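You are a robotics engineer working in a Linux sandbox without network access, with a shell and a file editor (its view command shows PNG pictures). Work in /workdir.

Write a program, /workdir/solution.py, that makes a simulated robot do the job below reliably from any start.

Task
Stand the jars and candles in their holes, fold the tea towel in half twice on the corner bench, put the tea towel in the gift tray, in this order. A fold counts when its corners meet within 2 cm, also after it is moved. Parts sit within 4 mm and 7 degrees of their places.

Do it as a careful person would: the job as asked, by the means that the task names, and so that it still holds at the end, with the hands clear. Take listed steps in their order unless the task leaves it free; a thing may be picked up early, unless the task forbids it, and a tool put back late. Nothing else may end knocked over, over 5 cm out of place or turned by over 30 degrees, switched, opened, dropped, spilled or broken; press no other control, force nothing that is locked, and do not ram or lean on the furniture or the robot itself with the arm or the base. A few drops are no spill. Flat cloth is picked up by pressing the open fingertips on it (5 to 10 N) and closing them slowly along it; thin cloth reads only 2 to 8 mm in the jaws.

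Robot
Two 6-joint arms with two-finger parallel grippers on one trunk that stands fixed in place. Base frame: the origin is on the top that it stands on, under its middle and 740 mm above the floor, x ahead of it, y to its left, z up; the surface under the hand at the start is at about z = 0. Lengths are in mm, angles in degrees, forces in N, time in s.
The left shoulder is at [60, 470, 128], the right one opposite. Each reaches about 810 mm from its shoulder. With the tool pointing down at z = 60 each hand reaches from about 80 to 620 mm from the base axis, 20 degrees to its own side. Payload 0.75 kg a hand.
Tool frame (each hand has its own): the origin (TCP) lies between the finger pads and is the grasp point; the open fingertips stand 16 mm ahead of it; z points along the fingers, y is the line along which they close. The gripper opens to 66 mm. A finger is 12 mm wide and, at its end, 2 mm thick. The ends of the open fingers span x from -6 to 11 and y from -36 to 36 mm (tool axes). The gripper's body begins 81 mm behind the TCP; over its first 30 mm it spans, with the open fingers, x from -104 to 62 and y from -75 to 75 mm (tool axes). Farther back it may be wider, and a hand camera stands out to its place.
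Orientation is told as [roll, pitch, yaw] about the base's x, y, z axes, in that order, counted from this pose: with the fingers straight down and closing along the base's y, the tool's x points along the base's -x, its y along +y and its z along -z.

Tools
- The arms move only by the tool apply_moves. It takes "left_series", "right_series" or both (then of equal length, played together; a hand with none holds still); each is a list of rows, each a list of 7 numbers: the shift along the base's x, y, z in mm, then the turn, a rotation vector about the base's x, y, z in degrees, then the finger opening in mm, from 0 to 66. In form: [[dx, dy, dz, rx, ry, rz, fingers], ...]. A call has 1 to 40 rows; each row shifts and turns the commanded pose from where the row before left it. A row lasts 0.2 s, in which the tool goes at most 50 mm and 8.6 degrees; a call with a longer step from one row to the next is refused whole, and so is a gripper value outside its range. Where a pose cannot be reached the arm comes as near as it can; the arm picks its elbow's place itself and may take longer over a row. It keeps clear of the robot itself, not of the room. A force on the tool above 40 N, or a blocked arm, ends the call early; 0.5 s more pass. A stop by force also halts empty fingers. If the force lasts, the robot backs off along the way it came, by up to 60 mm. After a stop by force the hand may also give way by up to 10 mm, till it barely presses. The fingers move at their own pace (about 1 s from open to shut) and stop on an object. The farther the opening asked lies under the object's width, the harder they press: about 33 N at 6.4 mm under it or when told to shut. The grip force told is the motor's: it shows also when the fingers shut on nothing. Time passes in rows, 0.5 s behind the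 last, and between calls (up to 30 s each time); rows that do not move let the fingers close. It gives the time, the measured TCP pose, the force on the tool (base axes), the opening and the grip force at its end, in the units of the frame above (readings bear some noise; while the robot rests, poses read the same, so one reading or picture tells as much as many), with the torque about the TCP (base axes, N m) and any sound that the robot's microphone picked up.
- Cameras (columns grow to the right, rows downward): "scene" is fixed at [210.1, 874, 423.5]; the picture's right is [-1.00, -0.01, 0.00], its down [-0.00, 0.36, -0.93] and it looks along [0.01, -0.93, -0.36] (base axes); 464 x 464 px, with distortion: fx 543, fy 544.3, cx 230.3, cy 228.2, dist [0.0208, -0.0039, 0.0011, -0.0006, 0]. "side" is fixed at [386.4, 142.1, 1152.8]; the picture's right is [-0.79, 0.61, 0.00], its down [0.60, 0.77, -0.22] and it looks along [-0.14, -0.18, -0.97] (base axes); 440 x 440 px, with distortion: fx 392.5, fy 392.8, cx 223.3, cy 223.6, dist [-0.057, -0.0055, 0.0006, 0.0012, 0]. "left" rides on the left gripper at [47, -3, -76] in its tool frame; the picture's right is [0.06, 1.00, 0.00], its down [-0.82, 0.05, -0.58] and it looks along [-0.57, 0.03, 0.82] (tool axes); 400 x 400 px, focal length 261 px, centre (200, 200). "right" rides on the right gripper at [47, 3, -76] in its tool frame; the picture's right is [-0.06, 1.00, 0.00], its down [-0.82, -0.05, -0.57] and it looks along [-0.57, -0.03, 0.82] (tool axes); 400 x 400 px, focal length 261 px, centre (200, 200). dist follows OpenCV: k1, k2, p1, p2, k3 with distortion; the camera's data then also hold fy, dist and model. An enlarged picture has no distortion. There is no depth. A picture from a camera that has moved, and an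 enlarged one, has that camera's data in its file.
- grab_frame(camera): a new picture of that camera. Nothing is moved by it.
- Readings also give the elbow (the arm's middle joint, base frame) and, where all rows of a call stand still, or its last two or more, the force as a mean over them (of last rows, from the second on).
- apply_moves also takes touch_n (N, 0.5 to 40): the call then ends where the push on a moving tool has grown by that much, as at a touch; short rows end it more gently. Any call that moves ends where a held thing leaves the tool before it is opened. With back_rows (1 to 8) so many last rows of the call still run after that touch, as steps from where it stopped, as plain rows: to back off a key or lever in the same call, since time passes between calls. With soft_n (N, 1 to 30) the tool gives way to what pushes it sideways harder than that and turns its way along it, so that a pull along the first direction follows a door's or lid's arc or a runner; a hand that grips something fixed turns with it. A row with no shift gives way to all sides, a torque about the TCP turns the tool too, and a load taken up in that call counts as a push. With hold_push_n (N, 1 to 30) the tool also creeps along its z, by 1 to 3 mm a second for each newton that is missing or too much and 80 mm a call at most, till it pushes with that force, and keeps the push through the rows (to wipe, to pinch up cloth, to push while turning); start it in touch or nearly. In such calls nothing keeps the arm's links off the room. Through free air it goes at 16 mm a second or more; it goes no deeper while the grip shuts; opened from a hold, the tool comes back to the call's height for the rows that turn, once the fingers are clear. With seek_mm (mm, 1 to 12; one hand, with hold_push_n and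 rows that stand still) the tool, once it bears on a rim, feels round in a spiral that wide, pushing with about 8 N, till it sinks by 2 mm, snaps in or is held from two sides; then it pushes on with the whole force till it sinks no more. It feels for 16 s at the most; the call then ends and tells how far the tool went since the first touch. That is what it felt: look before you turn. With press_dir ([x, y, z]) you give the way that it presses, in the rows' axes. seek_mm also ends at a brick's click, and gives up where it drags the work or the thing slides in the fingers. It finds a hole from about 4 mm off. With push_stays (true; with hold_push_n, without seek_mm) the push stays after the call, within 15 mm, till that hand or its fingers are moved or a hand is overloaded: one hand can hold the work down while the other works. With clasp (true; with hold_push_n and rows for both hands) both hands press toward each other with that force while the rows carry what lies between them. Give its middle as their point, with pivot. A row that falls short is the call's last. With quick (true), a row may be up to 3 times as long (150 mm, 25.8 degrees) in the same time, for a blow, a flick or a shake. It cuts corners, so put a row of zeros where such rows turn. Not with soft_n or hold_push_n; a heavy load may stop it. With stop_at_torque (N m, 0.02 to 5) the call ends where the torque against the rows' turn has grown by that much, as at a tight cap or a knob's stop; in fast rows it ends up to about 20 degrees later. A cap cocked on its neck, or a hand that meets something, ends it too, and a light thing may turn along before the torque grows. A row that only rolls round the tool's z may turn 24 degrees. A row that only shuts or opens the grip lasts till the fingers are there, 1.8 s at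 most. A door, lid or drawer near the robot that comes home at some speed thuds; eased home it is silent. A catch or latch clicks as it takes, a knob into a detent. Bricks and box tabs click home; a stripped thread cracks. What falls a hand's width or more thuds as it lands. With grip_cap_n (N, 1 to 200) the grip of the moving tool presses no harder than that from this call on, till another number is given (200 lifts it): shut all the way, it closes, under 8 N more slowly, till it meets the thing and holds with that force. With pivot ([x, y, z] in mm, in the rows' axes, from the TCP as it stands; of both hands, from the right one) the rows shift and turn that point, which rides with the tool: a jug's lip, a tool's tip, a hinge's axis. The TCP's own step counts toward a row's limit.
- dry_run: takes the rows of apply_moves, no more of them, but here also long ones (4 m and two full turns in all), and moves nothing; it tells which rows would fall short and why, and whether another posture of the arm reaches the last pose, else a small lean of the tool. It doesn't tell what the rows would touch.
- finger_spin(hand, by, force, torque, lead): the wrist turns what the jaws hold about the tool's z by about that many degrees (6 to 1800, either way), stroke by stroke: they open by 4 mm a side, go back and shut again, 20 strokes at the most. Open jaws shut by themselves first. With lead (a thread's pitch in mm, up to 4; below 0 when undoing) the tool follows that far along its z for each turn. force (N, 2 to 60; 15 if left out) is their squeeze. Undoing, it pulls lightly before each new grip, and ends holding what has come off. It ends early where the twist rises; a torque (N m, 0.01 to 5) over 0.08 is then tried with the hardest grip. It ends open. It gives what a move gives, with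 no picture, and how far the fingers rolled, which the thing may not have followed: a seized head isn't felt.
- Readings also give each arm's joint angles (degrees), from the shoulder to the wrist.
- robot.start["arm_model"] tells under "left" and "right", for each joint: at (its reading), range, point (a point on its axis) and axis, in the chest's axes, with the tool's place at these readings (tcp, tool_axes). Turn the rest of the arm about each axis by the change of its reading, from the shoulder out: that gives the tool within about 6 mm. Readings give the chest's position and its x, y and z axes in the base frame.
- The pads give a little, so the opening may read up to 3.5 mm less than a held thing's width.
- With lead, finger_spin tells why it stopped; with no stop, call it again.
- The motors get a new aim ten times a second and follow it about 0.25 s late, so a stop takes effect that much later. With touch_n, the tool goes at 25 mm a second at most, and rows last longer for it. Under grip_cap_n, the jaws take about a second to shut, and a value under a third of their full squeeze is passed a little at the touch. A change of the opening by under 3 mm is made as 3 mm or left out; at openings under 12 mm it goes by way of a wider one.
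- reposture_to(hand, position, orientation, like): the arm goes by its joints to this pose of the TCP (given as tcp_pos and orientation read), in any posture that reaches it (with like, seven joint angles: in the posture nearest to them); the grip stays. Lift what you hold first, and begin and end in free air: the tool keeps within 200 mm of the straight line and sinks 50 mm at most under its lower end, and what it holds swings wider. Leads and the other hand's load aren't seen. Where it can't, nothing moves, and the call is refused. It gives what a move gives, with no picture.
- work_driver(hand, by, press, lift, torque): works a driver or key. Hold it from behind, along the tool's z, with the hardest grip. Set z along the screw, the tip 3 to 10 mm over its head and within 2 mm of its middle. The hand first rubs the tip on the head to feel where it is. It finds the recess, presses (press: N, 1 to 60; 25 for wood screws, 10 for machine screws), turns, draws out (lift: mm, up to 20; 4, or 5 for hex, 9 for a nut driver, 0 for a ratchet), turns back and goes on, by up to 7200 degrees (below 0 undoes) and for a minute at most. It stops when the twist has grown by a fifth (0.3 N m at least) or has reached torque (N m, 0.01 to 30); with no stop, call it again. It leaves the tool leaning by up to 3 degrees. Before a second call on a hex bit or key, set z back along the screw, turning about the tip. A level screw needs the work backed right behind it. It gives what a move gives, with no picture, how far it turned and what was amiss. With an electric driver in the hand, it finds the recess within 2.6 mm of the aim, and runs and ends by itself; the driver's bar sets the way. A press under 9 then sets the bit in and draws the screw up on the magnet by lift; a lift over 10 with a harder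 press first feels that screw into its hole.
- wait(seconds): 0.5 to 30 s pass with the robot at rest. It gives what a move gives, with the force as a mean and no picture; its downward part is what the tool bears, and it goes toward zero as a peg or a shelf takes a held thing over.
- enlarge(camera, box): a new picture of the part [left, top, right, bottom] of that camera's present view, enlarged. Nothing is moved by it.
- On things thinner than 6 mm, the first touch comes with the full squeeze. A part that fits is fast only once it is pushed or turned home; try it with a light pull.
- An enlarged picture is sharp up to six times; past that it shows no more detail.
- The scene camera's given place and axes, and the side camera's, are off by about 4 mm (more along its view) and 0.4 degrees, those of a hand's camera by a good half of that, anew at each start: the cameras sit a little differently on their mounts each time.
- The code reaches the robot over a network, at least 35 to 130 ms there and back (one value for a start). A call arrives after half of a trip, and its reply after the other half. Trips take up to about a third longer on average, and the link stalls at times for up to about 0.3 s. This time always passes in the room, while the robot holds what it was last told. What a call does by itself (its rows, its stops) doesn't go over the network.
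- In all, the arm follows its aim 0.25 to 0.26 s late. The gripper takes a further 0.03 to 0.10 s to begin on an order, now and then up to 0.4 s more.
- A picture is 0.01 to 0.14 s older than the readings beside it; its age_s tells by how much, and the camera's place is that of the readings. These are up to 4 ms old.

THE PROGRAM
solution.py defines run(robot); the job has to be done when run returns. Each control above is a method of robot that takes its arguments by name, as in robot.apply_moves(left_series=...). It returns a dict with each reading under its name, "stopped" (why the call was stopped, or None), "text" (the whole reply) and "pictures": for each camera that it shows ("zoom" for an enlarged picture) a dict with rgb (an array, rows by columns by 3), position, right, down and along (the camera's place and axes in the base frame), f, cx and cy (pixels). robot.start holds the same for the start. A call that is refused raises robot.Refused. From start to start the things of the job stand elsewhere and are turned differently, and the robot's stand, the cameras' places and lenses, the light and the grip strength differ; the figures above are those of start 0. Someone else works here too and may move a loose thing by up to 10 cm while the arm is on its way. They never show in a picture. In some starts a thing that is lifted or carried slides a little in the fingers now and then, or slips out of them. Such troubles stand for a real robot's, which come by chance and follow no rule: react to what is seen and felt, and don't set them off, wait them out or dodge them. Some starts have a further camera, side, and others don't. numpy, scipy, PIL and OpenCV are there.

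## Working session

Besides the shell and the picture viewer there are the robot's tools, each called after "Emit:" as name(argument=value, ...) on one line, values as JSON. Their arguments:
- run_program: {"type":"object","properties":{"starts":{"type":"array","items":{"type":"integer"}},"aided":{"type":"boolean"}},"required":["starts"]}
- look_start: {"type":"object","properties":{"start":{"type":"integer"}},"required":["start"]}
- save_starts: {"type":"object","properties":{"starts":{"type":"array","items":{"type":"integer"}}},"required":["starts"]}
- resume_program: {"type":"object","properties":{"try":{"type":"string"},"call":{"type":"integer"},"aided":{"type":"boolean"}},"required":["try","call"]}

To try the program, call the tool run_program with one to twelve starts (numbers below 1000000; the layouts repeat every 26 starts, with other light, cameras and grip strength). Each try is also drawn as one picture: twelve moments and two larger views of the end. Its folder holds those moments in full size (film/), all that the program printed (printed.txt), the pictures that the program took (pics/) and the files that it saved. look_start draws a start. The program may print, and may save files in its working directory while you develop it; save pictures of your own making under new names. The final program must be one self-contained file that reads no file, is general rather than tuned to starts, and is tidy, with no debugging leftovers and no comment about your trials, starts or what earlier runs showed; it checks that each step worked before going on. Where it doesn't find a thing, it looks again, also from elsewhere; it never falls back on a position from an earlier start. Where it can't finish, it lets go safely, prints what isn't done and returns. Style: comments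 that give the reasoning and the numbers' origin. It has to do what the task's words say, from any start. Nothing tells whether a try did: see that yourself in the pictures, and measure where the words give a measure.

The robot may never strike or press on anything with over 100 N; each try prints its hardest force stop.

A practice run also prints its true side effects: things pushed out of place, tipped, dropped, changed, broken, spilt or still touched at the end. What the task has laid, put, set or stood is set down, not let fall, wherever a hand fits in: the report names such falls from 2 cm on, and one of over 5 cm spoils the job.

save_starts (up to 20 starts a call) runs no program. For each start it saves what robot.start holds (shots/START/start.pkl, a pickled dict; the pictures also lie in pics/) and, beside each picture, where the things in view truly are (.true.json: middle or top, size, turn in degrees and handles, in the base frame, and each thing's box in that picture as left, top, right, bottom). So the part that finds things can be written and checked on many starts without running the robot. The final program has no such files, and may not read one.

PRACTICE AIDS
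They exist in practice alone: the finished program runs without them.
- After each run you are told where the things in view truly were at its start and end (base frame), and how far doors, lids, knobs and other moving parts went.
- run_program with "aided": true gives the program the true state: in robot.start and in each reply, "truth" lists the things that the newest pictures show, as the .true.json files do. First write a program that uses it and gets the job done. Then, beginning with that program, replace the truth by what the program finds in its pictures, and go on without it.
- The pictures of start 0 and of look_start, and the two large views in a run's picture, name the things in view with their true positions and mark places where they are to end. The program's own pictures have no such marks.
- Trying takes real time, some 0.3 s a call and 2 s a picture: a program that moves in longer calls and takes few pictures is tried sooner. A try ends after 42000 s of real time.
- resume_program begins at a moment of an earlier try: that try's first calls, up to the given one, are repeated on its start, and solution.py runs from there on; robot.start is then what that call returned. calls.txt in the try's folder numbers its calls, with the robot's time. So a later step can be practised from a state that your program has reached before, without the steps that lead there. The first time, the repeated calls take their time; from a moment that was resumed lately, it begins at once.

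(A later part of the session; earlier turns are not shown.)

```bash
cd /workdir && wc -l src/* && cat src/80_spread.py
```

```text
   182 src/10_core.py
    39 src/15_bias.py
   226 src/20_motion.py
   232 src/30_picture.py
   176 src/40_tray.py
   129 src/45_eyes.py
    52 src/50_survey.py
    62 src/52_tray_move.py
   215 src/55_parts_sight.py
   368 src/60_parts.py
   320 src/70_cloth_sight.py
    82 src/72_stack_sight.py
   137 src/75_site.py
   485 src/80_spread.py
   270 src/85_fold.py
   169 src/88_stow.py
    67 src/90_run.py
  3211 total


# ---------------------------------------------------------------- handling cloth

# A grip sits this far inside a long edge, on the stripe.
GRIP_INSET = 21.0
# This opening gathers the top layer alone.
PINCH = 44


def tipped(hand, place, angle, roll=0.0, leans=range(15, 75, 3), opening=0, side=None):
    """The fingertips at `place`, closing along `angle` and tipped that way by `roll`.

    They lean to the right of it (`side` 1, as suits the left hand) or to the left by the first of
    `leans` that is within reach. With an `opening`, the place is that of the lower fingertip."""
    def leaning(lean):
        axes = turn(-roll * toward(angle + 90)) @ tool_axes(angle - 90 * (side or SIDE[hand]), lean)
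        return tip_at(place + np.sign(opening * axes[2, 1]) * (opening / 2 + 1) * axes[:, 1], axes)

    return max(map(leaning, leans), key=lambda pose: min(joint_margin(hand, *pose), 2))


class ClothHands:
    """Looks at the towel, and presses, drags, pinches and carries it."""

    def __init__(self, body, eyes):
        self.body, self.eyes, self.site = body, eyes, Site(eyes)
        self.lane_middle, self.lane_angle = vec(320, 30, 0), 0.0
        self.has_hung = False
        self.chance = np.random.default_rng(0)

    def tip(self, hand):
        place, axes = self.body.arm[hand].pose
        return place + axes @ TIP

    def in_lane(self, along, across, height=0.0):
        return self.lane_middle + turn_z(self.lane_angle) @ vec(along, across, height)

    def look(self):
        """The whole towel, seen by both hands from above the lane, or from elsewhere if need be."""
        def over_lane(x, y):
            middle = self.lane_middle + [x, y, 0]
            return {hand: looking_at(hand, middle + [-60, 130 * SIDE[hand], 380], middle + [80, 50 * SIDE[hand], 0],
                                     180 - 15 * SIDE[hand]) for hand in HANDS}

        bay, pictures = self.eyes.tray.to_base(BAY_MIDDLE, 0), []
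        over_bay = {LEFT: parked(LEFT), RIGHT: looking_at(RIGHT, vec(320, bay[1] + 40, 420), bay, 0)}
        for poses in (over_lane(0, 0), over_lane(70, 0), over_bay, over_lane(0, 130), over_lane(0, -130),
                      over_lane(-70, 0), over_lane(0, -280)):
            self.body.travel(poses, opening=66)
            pictures += [self.eyes.look(hand) for hand in HANDS]
            for picture in pictures[-2:]:
                self.site.notice(picture)
            cloth = Cloth(pictures)
            if cloth.whole:
                return Cloth(pictures + [self.eyes.look(hand, cloth.rim[::20], 50) for hand in HANDS])
        raise Trouble("the tea towel is not to be seen")

    def look_over(self, hand, points):
        """An enlarged picture of these points from above."""
        def score(pose):
            steepness, in_view = -pose[1][2, 2], self.eyes.room_in_view(hand, pose, points)
            return (20 * min(joint_margin(hand, *pose) - 3, 0) - 2 * overreach(hand, *pose)
                    + 40 * steepness + min(in_view, 25) - 0.05 * abs(joints(hand, *pose)[5]))

        middle = np.mean(points, axis=0)
        homeward = toward(heading(SHOULDER[hand] - middle))
        poses = [looking_at(hand, middle + back * homeward + height * UP, middle, facing)
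                 for facing in range(0, 360, 15) for back, height in ((30, 330), (50, 390), (110, 400))]
        self.body.travel({hand: max(poses, key=score), OTHER[hand]: parked(OTHER[hand])}, opening=66)
        return self.eyes.look(hand, points, 15)

    def view(self, hand, height=3.0):
        return Cloth([self.eyes.look(hand)], height)

    def views(self):
        return {hand: self.view(hand) for hand in HANDS}

    def shifts_seen(self, views, layers, places, within):
        """How far each hand sees the towel lie beside its layer, at its place; None where it cannot tell."""
        return {hand: layers[hand].shift_at(places[hand], views[hand].trees(), within) for hand in views}

    def sight(self, poses, layers, places):
        """The shifts as seen from these poses close above the towel.

        From the height of an overview the two hands disagree by up to 10 mm."""
        self.body.travel(poses, opening=66, height=120)
        shifts = self.shifts_seen(self.views(), layers, places, 16)
        if any(shift is None for shift in shifts.values()):
            raise Slip
        return shifts

    def touch_down(self, poses, opening, push, rows=3):
        """Sets the fingertips on the cloth from above, in one steady descent so that both bear."""
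        body = self.body
        for hand in HANDS:
            if hand not in poses and body.arm[hand].place[2] > 100 and abs(body.arm[hand].place[1]) < 300:
                body.park([hand])
        body.travel({hand: lifted(pose, 50) for hand, pose in poses.items()}, opening=opening, height=120)
        body.follow({hand: [lifted(pose, 16)] for hand, pose in poses.items()}, speed=100)
        body.follow({hand: [lifted(pose, -1)] for hand, pose in poses.items()}, speed=40, bearing=True)
        body.fingers(poses, [opening] * rows, hold_push_n=push)

    def come_down(self, poses):
        """Brings the hands exactly to these poses just above the bench."""
        self.carry([{hand: lifted(pose, 14) for hand, pose in poses.items()}])
        self.body.settle(poses, speed=60)

    def lift_off(self, hands, by=50):
        """Raises the fingertips, after taking back the 20 mm by which a push leaves the command below them."""
        rows = {}
        for hand in hands:
            arm = self.body.arm[hand]
            rest = within_reach(hand, *lifted(arm.pose, by))[0] - arm.place - 15 * UP
            rows[hand] = [vec(step, 0, 0, 0, arm.asked_opening).tolist()
                          for step in (20 * UP, 15 * UP, rest / 2, rest / 2)]
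        self.body.apply(rows)

    def glide(self, paths, step=14.0, **options):
        """Shifts and turns the commands as they stand, level, by the steps between the given poses."""
        rows = {hand: [] for hand in paths}
        for k in range(1, len(next(iter(paths.values())))):
            moves = {hand: vec(on_bench(path[k][0] - path[k - 1][0]), rotvec(path[k][1] @ path[k - 1][1].T))
                     for hand, path in paths.items()}
            count = int(max(max(norm(move[:3]) / step, norm(move[3:]) / 6) for move in moves.values())) + 1
            for hand, move in moves.items():
                rows[hand] += [vec(move / count, self.body.arm[hand].asked_opening).tolist()] * count
        return self.body.apply(rows, **options)

    def press_on(self, tracks, push, turned=0.0):
        """Presses shut fingertips on the first of each hand's places; gives poses for them all, or None.

        `turned` tells how far the cloth has turned at each. The fingers follow that as far as they can,
        or they would twist a ripple into it."""
        def way(hand, yaw, lean, share):
            track = tracks[hand]
            yaws = yaw + share * turned * np.ones(len(track))
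            poses = [tip_at(place, tool_axes(along, lean)) for place, along in zip(track, yaws)]
            return (0.5 * lean + 0.1 * abs(wrap(yaw - heading(track[0] - SHOULDER[hand]))) + 30 * (1 - share)
                    + max(overreach(hand, *pose) for pose in poses)), poses

        choices = list(product(range(0, 360, 30), (0, 15, 30), (1, 0.5, 0) if np.any(turned) else [1]))
        paths, short = self.site.best_ways({hand: [way(hand, *choice) for choice in choices] for hand in tracks}, 0)
        if short > 4:
            return None
        self.touch_down({hand: path[0] for hand, path in paths.items()}, 0, push, rows=2)
        return paths

    def drag(self, tracks, turned=0.0, push=3):
        """Draws the cloth along each hand's list of places; says whether they were within reach."""
        if paths := self.press_on(tracks, push, turned):
            self.glide(paths, hold_push_n=push)
            self.lift_off(paths)
        return bool(paths)

    def pinch(self, poses, push):
        """Gathers a ridge of cloth in each hand; steps of 4 mm make the jaws shut evenly."""
        self.touch_down(poses, PINCH, push)
        if self.body.fingers(poses, [*range(PINCH - 4, 11, -4), 0], hold_push_n=push):
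            self.body.fingers(poses, [0, 0])

    def empty(self, hands):
        """Those of the hands that hold no cloth: a doubled layer reads 2 mm or more."""
        return [hand for hand in hands if self.body.arm[hand].opening < 1.3]

    def take_up(self, ways, again=2):
        """Pinches the cloth in the best of these ways and lifts it a little; gives the poses, or None.

        A pinch comes up empty where only one fingertip bears, so it is tried again, tilted either way."""
        paths, short = self.site.best_ways(ways, PINCH)
        if short > 4:
            return None
        poses = {hand: path[0] for hand, path in paths.items()}
        self.pinch(poses, 8)
        for tilt in (0.8, -0.8)[:again]:
            if empty := self.empty(poses):
                self.let_go(empty)
                self.pinch({hand: (poses[hand][0], poses[hand][1] @ turn([tilt, 0, 0])) for hand in empty}, 10)
        if self.empty(poses):
            self.let_go(list(poses))
            return None
        self.lift_off(poses, 30)
        return poses

    def let_go(self, hands):
        self.body.fingers(hands, [PINCH])
        self.lift_off(hands)

    @staticmethod
    def edge_grips(edge, inward):
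        """Ways to pinch up a ridge that ends at this place of a long edge: best on the stripe."""
        return [(abs(lean - 12) + 3 * deeper,
                 [tip_at(edge + (GRIP_INSET + deeper) * inward, tool_axes(heading(inward), lean))])
                for lean in range(-12, 46, 6) for deeper in (0, 7, 14, 21)]

    @staticmethod
    def held_span(hand, pose, edge):
        """How far beside the towel's middle line a hand has to stay for the ridge to be just taut."""
        return SIDE[hand] * (WIDTH / 2 + 1 - norm(on_bench(pose[0] + pose[1] @ TIP - edge)))

    def facing_poses(self, middle, spans, roll=0.0, least_lean=15):
        """Both hands facing each other about `middle`, leaning in as little as their reach allows.

        `spans` gives each fingertip's place along and across the lane; `roll` tips the fingers along it."""
        return {hand: tipped(hand, middle + turn_z(self.lane_angle) @ vec(spans[hand], 0), self.lane_angle, roll,
                             range(least_lean, 75, 3)) for hand in HANDS}

    def holding(self):
        return [hand for hand in HANDS if self.body.arm[hand].asked_opening == 0 and not self.empty([hand])]

    def carry(self, steps, **options):
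        """Takes the hands through these sets of poses; raises Slip unless they arrive with what they held."""
        holding = [] if "opening" in options else self.holding()
        stopped = self.body.follow({hand: [poses[hand] for poses in steps] for hand in steps[0]}, **options)
        if holding and (stopped or self.empty(holding)
                        or any(norm(self.body.arm[hand].place - pose[0]) > 30 for hand, pose in steps[-1].items())):
            raise Slip

    def set_down(self):
        """Lets go of the towel; if it hangs from a hand, that lays it along the lane first."""
        arms, holding = self.body.arm, self.holding()
        if holding and (middle := np.mean([self.tip(hand) for hand in holding], axis=0))[2] > 60:
            if len(holding) < 2:
                self.body.park([OTHER[holding[0]]], opening=66)
            ways = [self.in_lane(-100, 0, middle[2]) - middle, self.in_lane(100, 0, 15) - middle]
            self.body.follow({hand: [within_reach(hand, arms[hand].place + way, arms[hand].axes) for way in ways]
                              for hand in holding}, speed=120)
        self.let_go([hand for hand in HANDS if hand in holding or self.tip(hand)[2] < 100] or HANDS)


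# ---------------------------------------------------------------- spreading the towel out

def end_pairs(corners, outward):
    """Pairs of open corners that belong to one end, the left hand's first; the best toward `outward` first."""
    pairs = []
    for one, other in product(corners, corners):
        way, between = unit(one.way() + other.way()), other.at(0) - one.at(0)
        if (one.side > other.side and one.way() @ other.way() > 0.4 and abs(between @ way) < 90
                and 40 < between @ np.cross(UP, way) < WIDTH and one.merit + other.merit > 110):
            pairs.append((one, other) if between[1] < 0 else (other, one))
    return sorted(pairs, key=lambda pair: -sum(corner.merit + corner.at(0) @ outward for corner in pair))


class Spreader(ClothHands):
    """Draws the heap apart till one end lies open, hangs the towel from that end and lays it out.

    Where they can, the fingers press on a single layer: a fold that is pressed stays as a kink."""

    def room(self, points):
        """How far places on the bench lie from anything that a fingertip could strike."""
        return np.min([self.site.gap(points)] + [np.linalg.norm((points - part.foot)[..., :2], axis=-1) - 25
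                                                 for part in self.site.loose_parts], axis=0)

    def press_spot(self, cloth, corners, direction):
        """The free spot farthest toward `direction`: at an open corner, or else on a stripe, or else any."""
        def merit(corner):
            # A square fold looks like a corner, but has no opposite one that is of the same hand.
            opposite = any(other.side == corner.side and norm(other.at(0) - corner.at(0)) > 170 for other in corners)
            return corner.at(16) @ direction + 20 * opposite + 0.08 * corner.at(0)[0]

        outermost = (cloth.rim @ direction).max()
        outer = [corner for corner in corners
                 if corner.square and corner.at(0) @ direction > outermost - 50 and self.room(corner.at(16)) > 22]
        if outer:
            return max(outer, key=merit).at(16, 1)
        inside = distance_to(~cloth.mask) > 10
        spots = raised(cloth.plan.xy[inside], 0)
        merits = spots @ direction + 30 * cloth.stripes()[inside] + 20 * np.minimum(self.room(spots) - 28, 0)
        return spots[merits.argmax()]

    def track(self, start, goal):
        """A way for a fingertip from `start` to `goal` that bends round what is in between."""
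        points, ways = np.linspace(start, goal, 13), np.array([toward(angle) for angle in range(0, 360, 20)])
        for _ in range(60):
            points[1:-1] += (points[:-2] + points[2:] - 2 * points[1:-1]) / 4
            for point in points[1:]:
                if (lack := 36 - self.room(point)) > 0:
                    point += lack * ways[self.room(point + 5 * ways).argmax()]
        return list(points)

    def far_left(self):
        """Where the heap's left corner is to go: the far left corner of the lane, or a free spot near it."""
        spots = np.array([self.in_lane(along, across) for along in range(170, 50, -10) for across in range(110, 0, -5)])
        return spots[(np.linalg.norm(spots - spots[0], axis=1) + 5 * np.maximum(36 - self.room(spots), 0)).argmin()]

    def pull_apart(self, cloth, corners):
        """Pulls the heap's two ends apart along a diagonal of the lane, to 390 of their 430 mm.

        While the right end lies on the tray, the left one goes first, which thins the heap out."""
        axis = unit(cloth.farthest_from(cloth.middle) - cloth.middle)
        axis = axis * np.sign(axis @ toward(50)) if cloth.span > 280 else toward(90)
        spots = {hand: self.press_spot(cloth, corners, SIDE[hand] * axis) for hand in HANDS}
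        tail = norm(cloth.rim[(cloth.rim @ axis).argmin()] - spots[RIGHT])
        goal = self.far_left()
        left = {LEFT: self.track(spots[LEFT], goal)}
        right = {RIGHT: self.track(spots[RIGHT], goal - (390 - max(tail - 25, 0)) * toward(self.lane_angle + 27))}
        return self.first_drag([left | right, left, right] if tail < 50 or cloth.span > 280 else [left, left | right])

    def first_drag(self, choices):
        """Makes the first of these drags that is off the tray, within reach and long enough to change something."""
        return any(self.drag(tracks) for tracks in choices
                   if max(norm(way[-1] - way[0]) for way in tracks.values()) > 35
                   and min(self.eyes.tray.distance(way[0]) for way in tracks.values()) > 0)

    def widen(self, pair):
        """Draws the longer stripe of an end away from the shorter one, which comes free by that."""
        short, long = sorted(pair, key=lambda corner: corner.length)
        spot, out = long.at(20 if long.square else max(80, long.start + 20), 1), -long.side * np.cross(UP, long.way())
        goal = spot + (205 - (spot - short.at(20)) @ out) * out
        hands = sorted(HANDS, key=lambda hand: norm(goal - SHOULDER[hand]))
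        return any(self.drag({hand: self.track(spot, goal)}) for hand in hands)

    def lay_out(self, pose, hang, first, last):
        """Lets that much of the towel hang, and lays it down from `first` to `last`; pose(along, height) holds it.

        The hands go farther than it is long, so that its hem trails and does not tuck under."""
        self.carry([pose(0, 0.7 * hang), pose(first, hang + 25)], speed=140, rest=4)
        self.carry([pose(first + share * (last - first), 4 + height * hang)
                    for share, height in ((0, 0.98), (0.2, 0.88), (0.45, 0.6), (0.75, 0.27), (1, 0.02))], speed=120)
        self.let_go(HANDS)
        self.has_hung = True

    def hang_out(self, pair):
        """Hangs the towel from a ridge near one end, so that it falls open, and lays it along the lane.

        Says whether it got hold of it."""
        grips, edges, ways = {}, {}, {}
        for hand, corner in zip(HANDS, pair):
            grips[hand] = max(min(corner.length - 25, 75.0), corner.start + 20, 30.0)
            edges[hand] = corner.at(grips[hand], -STRIPE_INSET)
            ways[hand] = self.edge_grips(edges[hand], corner.side * np.cross(UP, corner.way(grips[hand])))
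        if not (poses := self.take_up(ways)):
            return False
        grip = np.mean(list(grips.values()))
        spans = {hand: (grip - grips[hand], self.held_span(hand, poses[hand], edges[hand])) for hand in HANDS}
        self.lay_out(lambda along, height: self.facing_poses(self.in_lane(along, 0, height), spans),
                     LENGTH - grip, -210, 190 - np.ptp(list(grips.values())) / 2)
        return True

    def hang_by_edge(self, cloth, corners):
        """Hangs the towel from both ends of a stretch of stripe and lays it out sideways; says whether it did."""
        for line in sorted((line for line in cloth.stripe_lines() if len(line) > 30), key=len, reverse=True):
            line = line[::1 if line[-1][0] > line[0][0] else -1][4:-4][:52]
            far = LEFT if (line[-1] - line[0]) @ toward(70) > 0 else RIGHT
            grips = {far: (line[-1], line[-1] - line[-5]), OTHER[far]: (line[0], line[4] - line[0])}
            # The two pinches use up 40 mm of the stretch. Leaning by 36 degrees, the hands pass each other.
            spans = {hand: ((2.5 * len(line) - 20) * (1 if hand == far else -1), 0) for hand in HANDS}
            side = np.sign(np.cross(line[-1] - line[0], line.mean(0) - cloth.middle)[2])
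            pose = lambda across, height: self.facing_poses(self.in_lane(0, side * across, height), spans, 0, 36)
            last = next((across for across in range(140, 30, -20) if self.site.lack([pose(across, 10)], 0) < 4), None)
            ways = {hand: [(lean, [tipped(hand, spot, heading(way), 0, [lean])]) for lean in (30, 36, 42)]
                    for hand, (spot, way) in grips.items()}
            if last and self.take_up(ways):
                self.lay_out(pose, 280, -130, last)
                return True
        return False

    def shake_out(self, cloth, corners):
        """Hangs the towel from one spot near its rim and lays it down anew in the lane; says whether it did.

        It is drawn away from the edge that is held, which thus comes to lie on top."""
        on_stripes = [line[len(line) // 2] for line in sorted(cloth.stripe_lines(), key=len, reverse=True)[:2]]
        for spot in [*on_stripes, *self.chance.choice(cloth.rim, 8)]:
            hand, inward = min(HANDS, key=lambda hand: norm(spot - SHOULDER[hand])), unit(cloth.middle - spot)
            spot = spot + max(32 - cloth.reach(spot, -inward), 0) * inward
            spot[2] = TRAY_FLOOR if self.eyes.tray.distance(spot) < 0 else 0
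            ways = [(abs(lean) + 40 * (side != SIDE[hand]), [tipped(hand, spot, heading(inward), 0, [lean], side=side)])
                    for side in (1, -1) for lean in (-10, 0, 15, 30)]
            if self.take_up({hand: ways}):
                hanging, lying = (tipped(hand, place, heading(place - SHOULDER[hand]) + 90 * SIDE[hand]) for place in (
                    self.in_lane(-130, -30 * SIDE[hand], 410), self.in_lane(160, 50 * SIDE[hand], 10)))
                self.body.travel({hand: hanging}, height=380, speed=160, rest=3)
                self.body.follow({hand: [lying]}, speed=140)
                self.let_go([hand])
                return True
        return False

    def flat_side(self, hand, pictures):
        """The towel as this hand sees it, counted from its near end, if the hand's side of it lies flat.

        The far end may be folded over, as long as that leaves the middle free for a pinch."""
        cloth, side = Cloth([picture for picture in pictures if picture.hand == hand]), SIDE[hand]
        found = top_layer(cloth, toward(self.lane_angle))
        if found is None or len(found.own) < 6 or abs(wrap(found.angle - self.lane_angle)) > 18:
            return None
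        # A wavy hem may keep the first column of trees from being found.
        for layer in (found, found.counted_from(TREE_COLUMNS[0] - TREE_COLUMNS[1])):
            ends = [cloth.reach(layer.at(20, side * v), -layer.u) - 20 for v in (32, 100)]
            length = 230 + cloth.reach(layer.at(230, side * 100), layer.u)
            us = np.arange(20, 221, 5)
            hem = cloth.at(cloth.mask, layer.at(us, side * (WIDTH / 2 - 8)))
            stripe = cloth.at(grow(cloth.red, 2), layer.at(us, side * (WIDTH / 2 - STRIPE_INSET)))
            if (np.abs(ends).max() < 11 and length > 290 and min(hem.mean(), stripe.mean()) > 0.88
                    and TREE_COLUMNS[2] <= layer.own[:, 0].max() <= TREE_COLUMNS[-1]):
                to_corner = cloth.reach(layer.at(25, side * (WIDTH / 2 - 25)), unit(side * layer.v - layer.u))
                layer.ear = 25 * np.sqrt(2) - to_corner
                return layer
        return None

    def flat_layers(self, cloth):
        """The flat towel as each hand sees it, or None."""
        layers = {hand: self.flat_side(hand, cloth.pictures) for hand in HANDS}
        return layers if all(layers.values()) else None

    def open_ear(self, hand, layer):
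        """Takes this hand's near corner, which is turned up, by its tip and bends it the other way.

        Merely pressed flat, it would spring up again. Says whether there was a tip to take."""
        side, body = SIDE[hand], self.body
        corner, inward = on_bench(layer.at(0, side * WIDTH / 2)), unit(layer.u - side * layer.v)
        # A dog-ear stands on a line 14 mm in from the corner. The tip is carried in over the towel,
        # pointing backward, so that the cloth leaves the jaws in a sharp bend.
        steps = [(corner + along * inward + height * UP, roll) for along, height, roll in (
            (14, 50, 0), (14, 7, 0), (40, 50, 20), (100, 65, 50),
            (155, 30, 50), (100, 65, 50), (35, 45, 50), (8, 18, 50))]
        ways = [(abs(lean), [tipped(hand, place, heading(inward), roll, [lean], 0, facing) for place, roll in steps])
                for lean in range(-20, 21, 10) for facing in (1, -1)]
        paths, short = self.site.best_ways({hand: ways}, 44)
        if short > 4:
            return False
        above, grip, *bend = paths[hand]
        body.travel({hand: above, OTHER[hand]: parked(OTHER[hand])}, opening=PINCH, height=100)
        body.settle({hand: grip}, speed=60)
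        body.fingers([hand], [0, 0])
        if held := body.arm[hand].opening > 0.6:
            body.follow({hand: bend}, speed=80)
        body.fingers([hand], [24])
        body.move(hand, body.arm[hand].place + 60 * UP - 15 * inward)
        return held

    def choose_lane(self):
        self.lane_middle, self.lane_angle = self.site.lane()

    def survey(self):
        cloth = self.look()
        self.choose_lane()
        return cloth

    def clear_tray(self):
        """Draws the towel off the tray's holes if it lies on or near them; gives it as last seen."""
        for _ in range(5):
            cloth = self.survey()
            holes = np.array([self.eyes.tray.to_base(at, 0) for _, at in HOLES])
            if cloth.distance(holes).min() > 42:
                return cloth
            corners = open_corners(cloth)
            to_holes = unit(holes[cloth.distance(holes).argmin()] - cloth.middle)
            if not self.first_drag([
                    {LEFT: self.track(self.press_spot(cloth, corners, toward(90)), self.far_left())},
                    {RIGHT: self.track(self.press_spot(cloth, corners, to_holes), self.in_lane(0, 10))}]):
                self.shake_out(cloth, corners)
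        raise Trouble("the tea towel cannot be taken off the tray")

    def spread(self):
        """Works on the towel till it lies flat in the lane, face up; gives its layers.

        A corner that the heap has bent under would stay so in the folds. Hung from its near end,
        the towel turns over, end for end; that corner then stands up and can be mended."""
        far_end_bent, widened, hangs, mends = False, False, 0, 0
        remedies = cycle((self.pull_apart, self.hang_by_edge, self.pull_apart, self.hang_by_edge, self.shake_out))
        for done in range(26):
            cloth = self.survey()
            if self.eyes.tray.distance(cloth.middle) < 0 and self.shake_out(cloth, []):
                continue
            layers = self.flat_layers(cloth)
            face_down = layers and not layers[LEFT].face_up(cloth)
            if face_down:
                hand = max(HANDS, key=lambda hand: layers[hand].ear)
                mends += 1
                if layers[hand].ear > 3.5 * mends and mends < 4 and self.open_ear(hand, layers[hand]):
                    continue
            elif layers and (done > 14 or not far_end_bent and all(layer.ear < 18 for layer in layers.values())):
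                return layers
            # The end by which the towel has hung lies at the far side, folded over.
            corners, outward = open_corners(cloth), toward(0) * (-0.3 if self.has_hung else 0.05)
            hangs = 0 if layers else hangs
            pairs = end_pairs(corners, outward) if cloth.span > 290 and hangs < 4 else []
            narrow = pairs and norm(pairs[0][0].at(40) - pairs[0][1].at(40)) < 150
            if widened := narrow and not widened and self.widen(pairs[0]):
                continue
            if hung := next(filter(self.hang_out, pairs[:2]), None):
                far_end_bent, hangs, mends = not face_down and not all(corner.square for corner in hung), hangs + 1, 0
            elif any(next(remedies)(cloth, corners) for _ in range(5)):
                hangs = 0
        raise Trouble("the tea towel cannot be spread out")
```

```bash
cd /workdir && cat src/90_run.py && cat exp/m1.py && cat exp/base.py && cat exp/k6.py
```

```text
# ---------------------------------------------------------------- the job

class Job:
    """The job's steps."""

    def __init__(self, robot):
        self.body = Body(robot)
        self.eyes = Eyes(self.body)
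        self.towel = Packer(self.body, self.eyes)
        self.goods = Goods(self.body, self.eyes, self.towel.site)
        self.tray_home = None

    def make_room(self):
        """Finds tray, board and parts; draws the tray aside, for room to fold in, and the towel off the tray."""
        body, eyes, towel, site = self.body, self.eyes, self.towel, self.towel.site
        survey_arms(body, eyes)
        picture = self.goods.view(*BOARD_VIEWS[0])
        site.notice(picture)
        site.loose_parts = standing_parts(picture)
        towel.choose_lane()
        self.tray_home = eyes.tray.pose.copy()
        # Turning the towel after its first fold takes a gap of some 420 mm between board and tray.
        draw_tray_aside(body, eyes, min(-200, site.board_edge - 420))
        cloth = towel.clear_tray()
        self.goods.choose_handover(lambda points: np.minimum(towel.room(points), cloth.distance(points)))

    def put_tray_back(self):
        if self.tray_home is not None:
            pull_tray(self.body, self.eyes, lambda tray: norm((tray.pose - self.tray_home)[:2]))

    def tidy_up(self):
        """Draws the tray back to where it stood, and sees that all is still in it."""
        self.put_tray_back()
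        self.goods.stand_all()
        if not self.towel.neat_in_bay():
            raise Trouble("the tea towel no longer lies folded in the tray")
        self.body.park()

    def let_go_safely(self):
        """Lowers whatever the hands hold till it bears on something, and takes them out of the way."""
        body = self.body
        for hand, arm in body.arm.items():
            if arm.asked_opening == 0 and arm.opening > 12:
                body.move(hand, on_bench(arm.place), touch_n=8)
        self.towel.set_down()
        self.put_tray_back()
        body.park()


def run(robot):
    job = Job(robot)
    steps = [("make room on the bench", job.make_room),
             ("stand the jars and candles in their holes", job.goods.stand_all),
             ("fold the tea towel twice and put it in the tray", job.towel.fold_and_stow),
             ("put the tray back and check it", job.tidy_up)]
    try:
        while steps:
            steps[0][1]()
            steps.pop(0)
    except (Trouble, Slip, robot.Refused) as trouble:
        print(f"Stopped: {trouble}. Not done: {'; '.join(name for name, _ in steps)}.")
        try:
            job.let_go_safely()
        except (Trouble, robot.Refused) as further:
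            print(f"The hands could not be taken out of the way: {further}.")
class Enough(BaseException): pass
def fs(self):
    keep_site()
    c=self.survey(); self.pull_apart(c,open_corners(c)); c=self.survey(); self.shake_out(c,[]); self.spread(); raise Enough
Packer.fold_and_stow=fs
_sv=Spreader.survey
def sv(self):
    if S.clock>430: raise Enough
    return _sv(self)
Spreader.survey=sv
spy(ClothHands,'take_up')
def run(robot):
    try: whole(robot,False)
    except Enough: note('ABORT')
def startno(): return int(os.getcwd().split('start')[-1])
def setup(robot,cal=None):
    global S,b,e,L,R
    S=Spy(robot); b=Body(S); L,R=b.arm[LEFT],b.arm[RIGHT]
    if cal is None:
        e=Eyes(b); survey_arms(b,e); save_cal(); return
    st=pickle.load(open('/workdir/shots/0/start.pkl','rb'))
    e=Eyes.__new__(Eyes); e.body,e.robot=b,S; e.survey=Survey(b); _f=type('F',(),{'start':st}); e.room=Eyes(Body(_f)).room
    e.mount,e.tint,e.survey.covariance,tp,terms=pickle.load(open(f'/workdir/runs/{cal}_start{startno()}/cal.pkl','rb'))[:5]
    e.survey.tray=Tray(tp); S.start=dict(S.start); S.start['pictures']={h:st['pictures'][h] for h in HANDS}
    for h in HANDS: b.arm[h].bias.terms=terms[h]
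    save_cal()
def save_cal():
    pickle.dump((e.mount,e.tint,e.survey.covariance,e.tray.pose,{h:b.arm[h].bias.terms for h in HANDS}),open(f'cal.pkl','wb'))
def keep(pic):
    pickle.dump(dict(hand=pic.hand,lens=(pic.lens.place,pic.lens.axes,pic.lens.focal,pic.lens.centre),tool=pic.tool,opening=b.arm[pic.hand].opening,tint=pic.tint,truth=S.truth),open(f'k{S.np:03d}.pkl','wb')); pic.n=S.np; return pic
_look=Eyes.look
Eyes.look=lambda self,*a,**k: keep(_look(self,*a,**k))
def note(*a):
    with open('notes.txt','a') as f: print(f'#{S.n} t{S.clock:.0f}',*a,file=f)
def truth_line():
    try: C=S.corners()
    except Exception: return ''
    return ' '.join('(%d,%d,%d)'%tuple(c) for c in C)+' gaps '+str([int(norm(C[i]-C[j])) for i,j in((0,1),(3,2),(0,3),(1,2),(0,2),(1,3))])
_clook=ClothHands.look
def clook(self,*a,**k):
    c=_clook(self,*a,**k); note('LOOK',[p.n for p in c.pictures],truth_line()); return c
ClothHands.look=clook
def short(v):
    if isinstance(v,dict): return '{'+', '.join(f'{str(k)[0]}:{short(x)}' for k,x in v.items())+'}'
    if isinstance(v,(list,tuple)): return '['+short(v[0])+('..' if len(v)>2 else ',')+short(v[-1])+']' if len(v)>1 else '['+''.join(map(short,v))+']'
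    if isinstance(v,np.ndarray): return '' if v.ndim>1 else '('+','.join('%.0f'%x for x in v)+')' if v.ndim else '%.1f'%v
    if isinstance(v,float): return '%.1f'%v
    if isinstance(v,Corner): return f'C{v.side}{short(v.at(0))}L{v.length:.0f}'
    if isinstance(v,Half): return 'Half'+short(v.middle)+'a%.0f n%d miss%.0f off%.1f c%.0f/%.0f'%(v.top.angle,len(v.top.own),v.miss,v.offset,v.crease[1],v.crease[-1])
    if isinstance(v,Part): return v.kind+short(v.middle)+('L%.0f'%heading(v.axis) if v.lying else '')
    if isinstance(v,Layer): return f'Layer{short(v.origin)}a{v.angle:.1f}n{len(v.own)}s{v.shear:.1f}'
    return str(v) if isinstance(v,(int,str,bool,np.bool_,type(None))) else type(v).__name__
def spy(cls,*names):
    for name in names:
        def make(f,name=name):
            def g(self,*a,**k):
                r=f(self,*a,**k); note(name,*map(short,a),'->',short(r),'open',L.opening,R.opening); return r
            return g
        setattr(cls,name,make(getattr(cls,name)))
_apply=Body.apply
def apply_(self,*a,**k):
    r=_apply(self,*a,**k)
    if r and 'as was asked' not in r: note('STOP',r[:90])
    if 'out of reach' in self.reply['text']: note('REACH',[l for l in self.reply['text'].split('\n') if 'out of reach' in l][0][:5],[l for l in self.reply['text'].split('\n') if 'out of reach' in l][0].split('(',1)[-1][:70])
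    return r
Body.apply=apply_
_mh=Folder.measure_half
def mh(self,*a):
    r=_mh(self,*a); note('HALF',[S.np],short(r),truth_line()); return r
Folder.measure_half=mh
spy(Goods,'stand_up','wick_up','inspect')
spy(Packer,'take_quarter'); spy(Folder,'stretch','fold_across','fold_over','draw_top_over'); spy(Spreader,'hang_by_edge','hang_out','widen','pull_apart','shake_out','open_ear'); spy(ClothHands,'set_down')
_ss=ClothHands.shifts_seen
def ss(self,*a):
    r=_ss(self,*a); note('sight',[S.np],'->',short(r),'open',truth_line()); return r
ClothHands.shifts_seen=ss
_fl=Spreader.flat_layers
def fl(self,c):
    y=_fl(self,c)
    if y: note('FLAT',short(y),'up' if y[LEFT].face_up(c) else 'down','ears',[int(v.ear) for v in y.values()]); keep_site()
    return y
Spreader.flat_layers=fl
def slip_init(self,*a):
    import traceback; note('SLIP',[f.name for f in traceback.extract_stack()[-5:-1] if f.name not in('g',)],L.opening,R.opening)
Slip.__init__=slip_init
_mq=Folder.measure_quarter
def mq(self,*a):
    r=_mq(self,*a); note('QUARTER',[S.np],r and (short(r.middle),int(r.angle),int(r.width),int(r.length),float(round(r.fill,2))),r and 'over%.1f unc%d'%(r.overhang,r.uncovered),truth_line()); return r
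Folder.measure_quarter=mq
_bw=Site.best_ways
def bw(self,*a):
    r=_bw(self,*a)
    if r[1]>0.5: note('SHORT',list(a[0]),'%.0f'%r[1],[(int(joint_margin(h,*p[0])),int(min(self.room(h,q,a[1]) for q in p))) for h,p in r[0].items()])
    return r
Site.best_ways=bw
def keep_site(): save_cal(); pickle.dump(t.site.from_board,open('site.pkl','wb'))
def begin(robot,cal):
    global t,g
    setup(robot,cal); t=Packer(b,e); g=Goods(b,e,t.site)
    t.site.from_board=pickle.load(open(f'/workdir/runs/{cal}_start{startno()}/site.pkl','rb')); t.site.board=t.site.from_board<0; t.choose_lane(); keep_site()
_ji=Job.__init__
def ji(self,robot):
    global b,e,t,g,L,R
    _ji(self,robot); b,e,t,g=self.body,self.eyes,self.towel,self.goods; L,R=b.arm[LEFT],b.arm[RIGHT]
Job.__init__=ji
_mr=Job.make_room
def mr(self): _mr(self); note('ROOM',self.tray_home,e.tray.pose,'board %d'%t.site.board_edge); keep_site()
Job.make_room=mr
_fs=Packer.fold_and_stow
def fs(self): note('PARTS DONE'); keep_site(); return _fs(self)
Packer.fold_and_stow=fs
def trouble_init(self,*a): Exception.__init__(self,*a); note('TROUBLE',*a)
Trouble.__init__=trouble_init
real_run=run
def whole(robot,parts=True):
    global S
    S=Spy(robot)
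    if not parts: Goods.stand_all=lambda self:None
    real_run(S); import resource; note('END',resource.getrusage(0).ru_maxrss//1000,'MB')
def last_seen(run,call):
    import re
    l=[x for x in open(f'/workdir/runs/{run}_start{startno()}/notes.txt') if ('QUARTER' in x or ' HALF ' in x) and int(x.split()[0][1:])<=call][-1]
    m=re.search(r"\((-?\d+),(-?\d+),0\)(?:', |a)(-?\d+)",l); return 'QUARTER' in l,vec(float(m.group(1)),float(m.group(2)),0),float(m.group(3))
def variant():
    import json
    q=json.load(open('/workdir/exp/queue.json')); json.dump(q[1:],open('/workdir/exp/queue.json','w')); note('VARIANT',q[0]); return q[0]
class Enough(BaseException): pass
_sv=Spreader.survey
def sv(self):
    if S.clock>1500: raise Enough
    return _sv(self)
Spreader.survey=sv
def run(robot):
    try: whole(robot)
    except Enough: note('ABORT')
```

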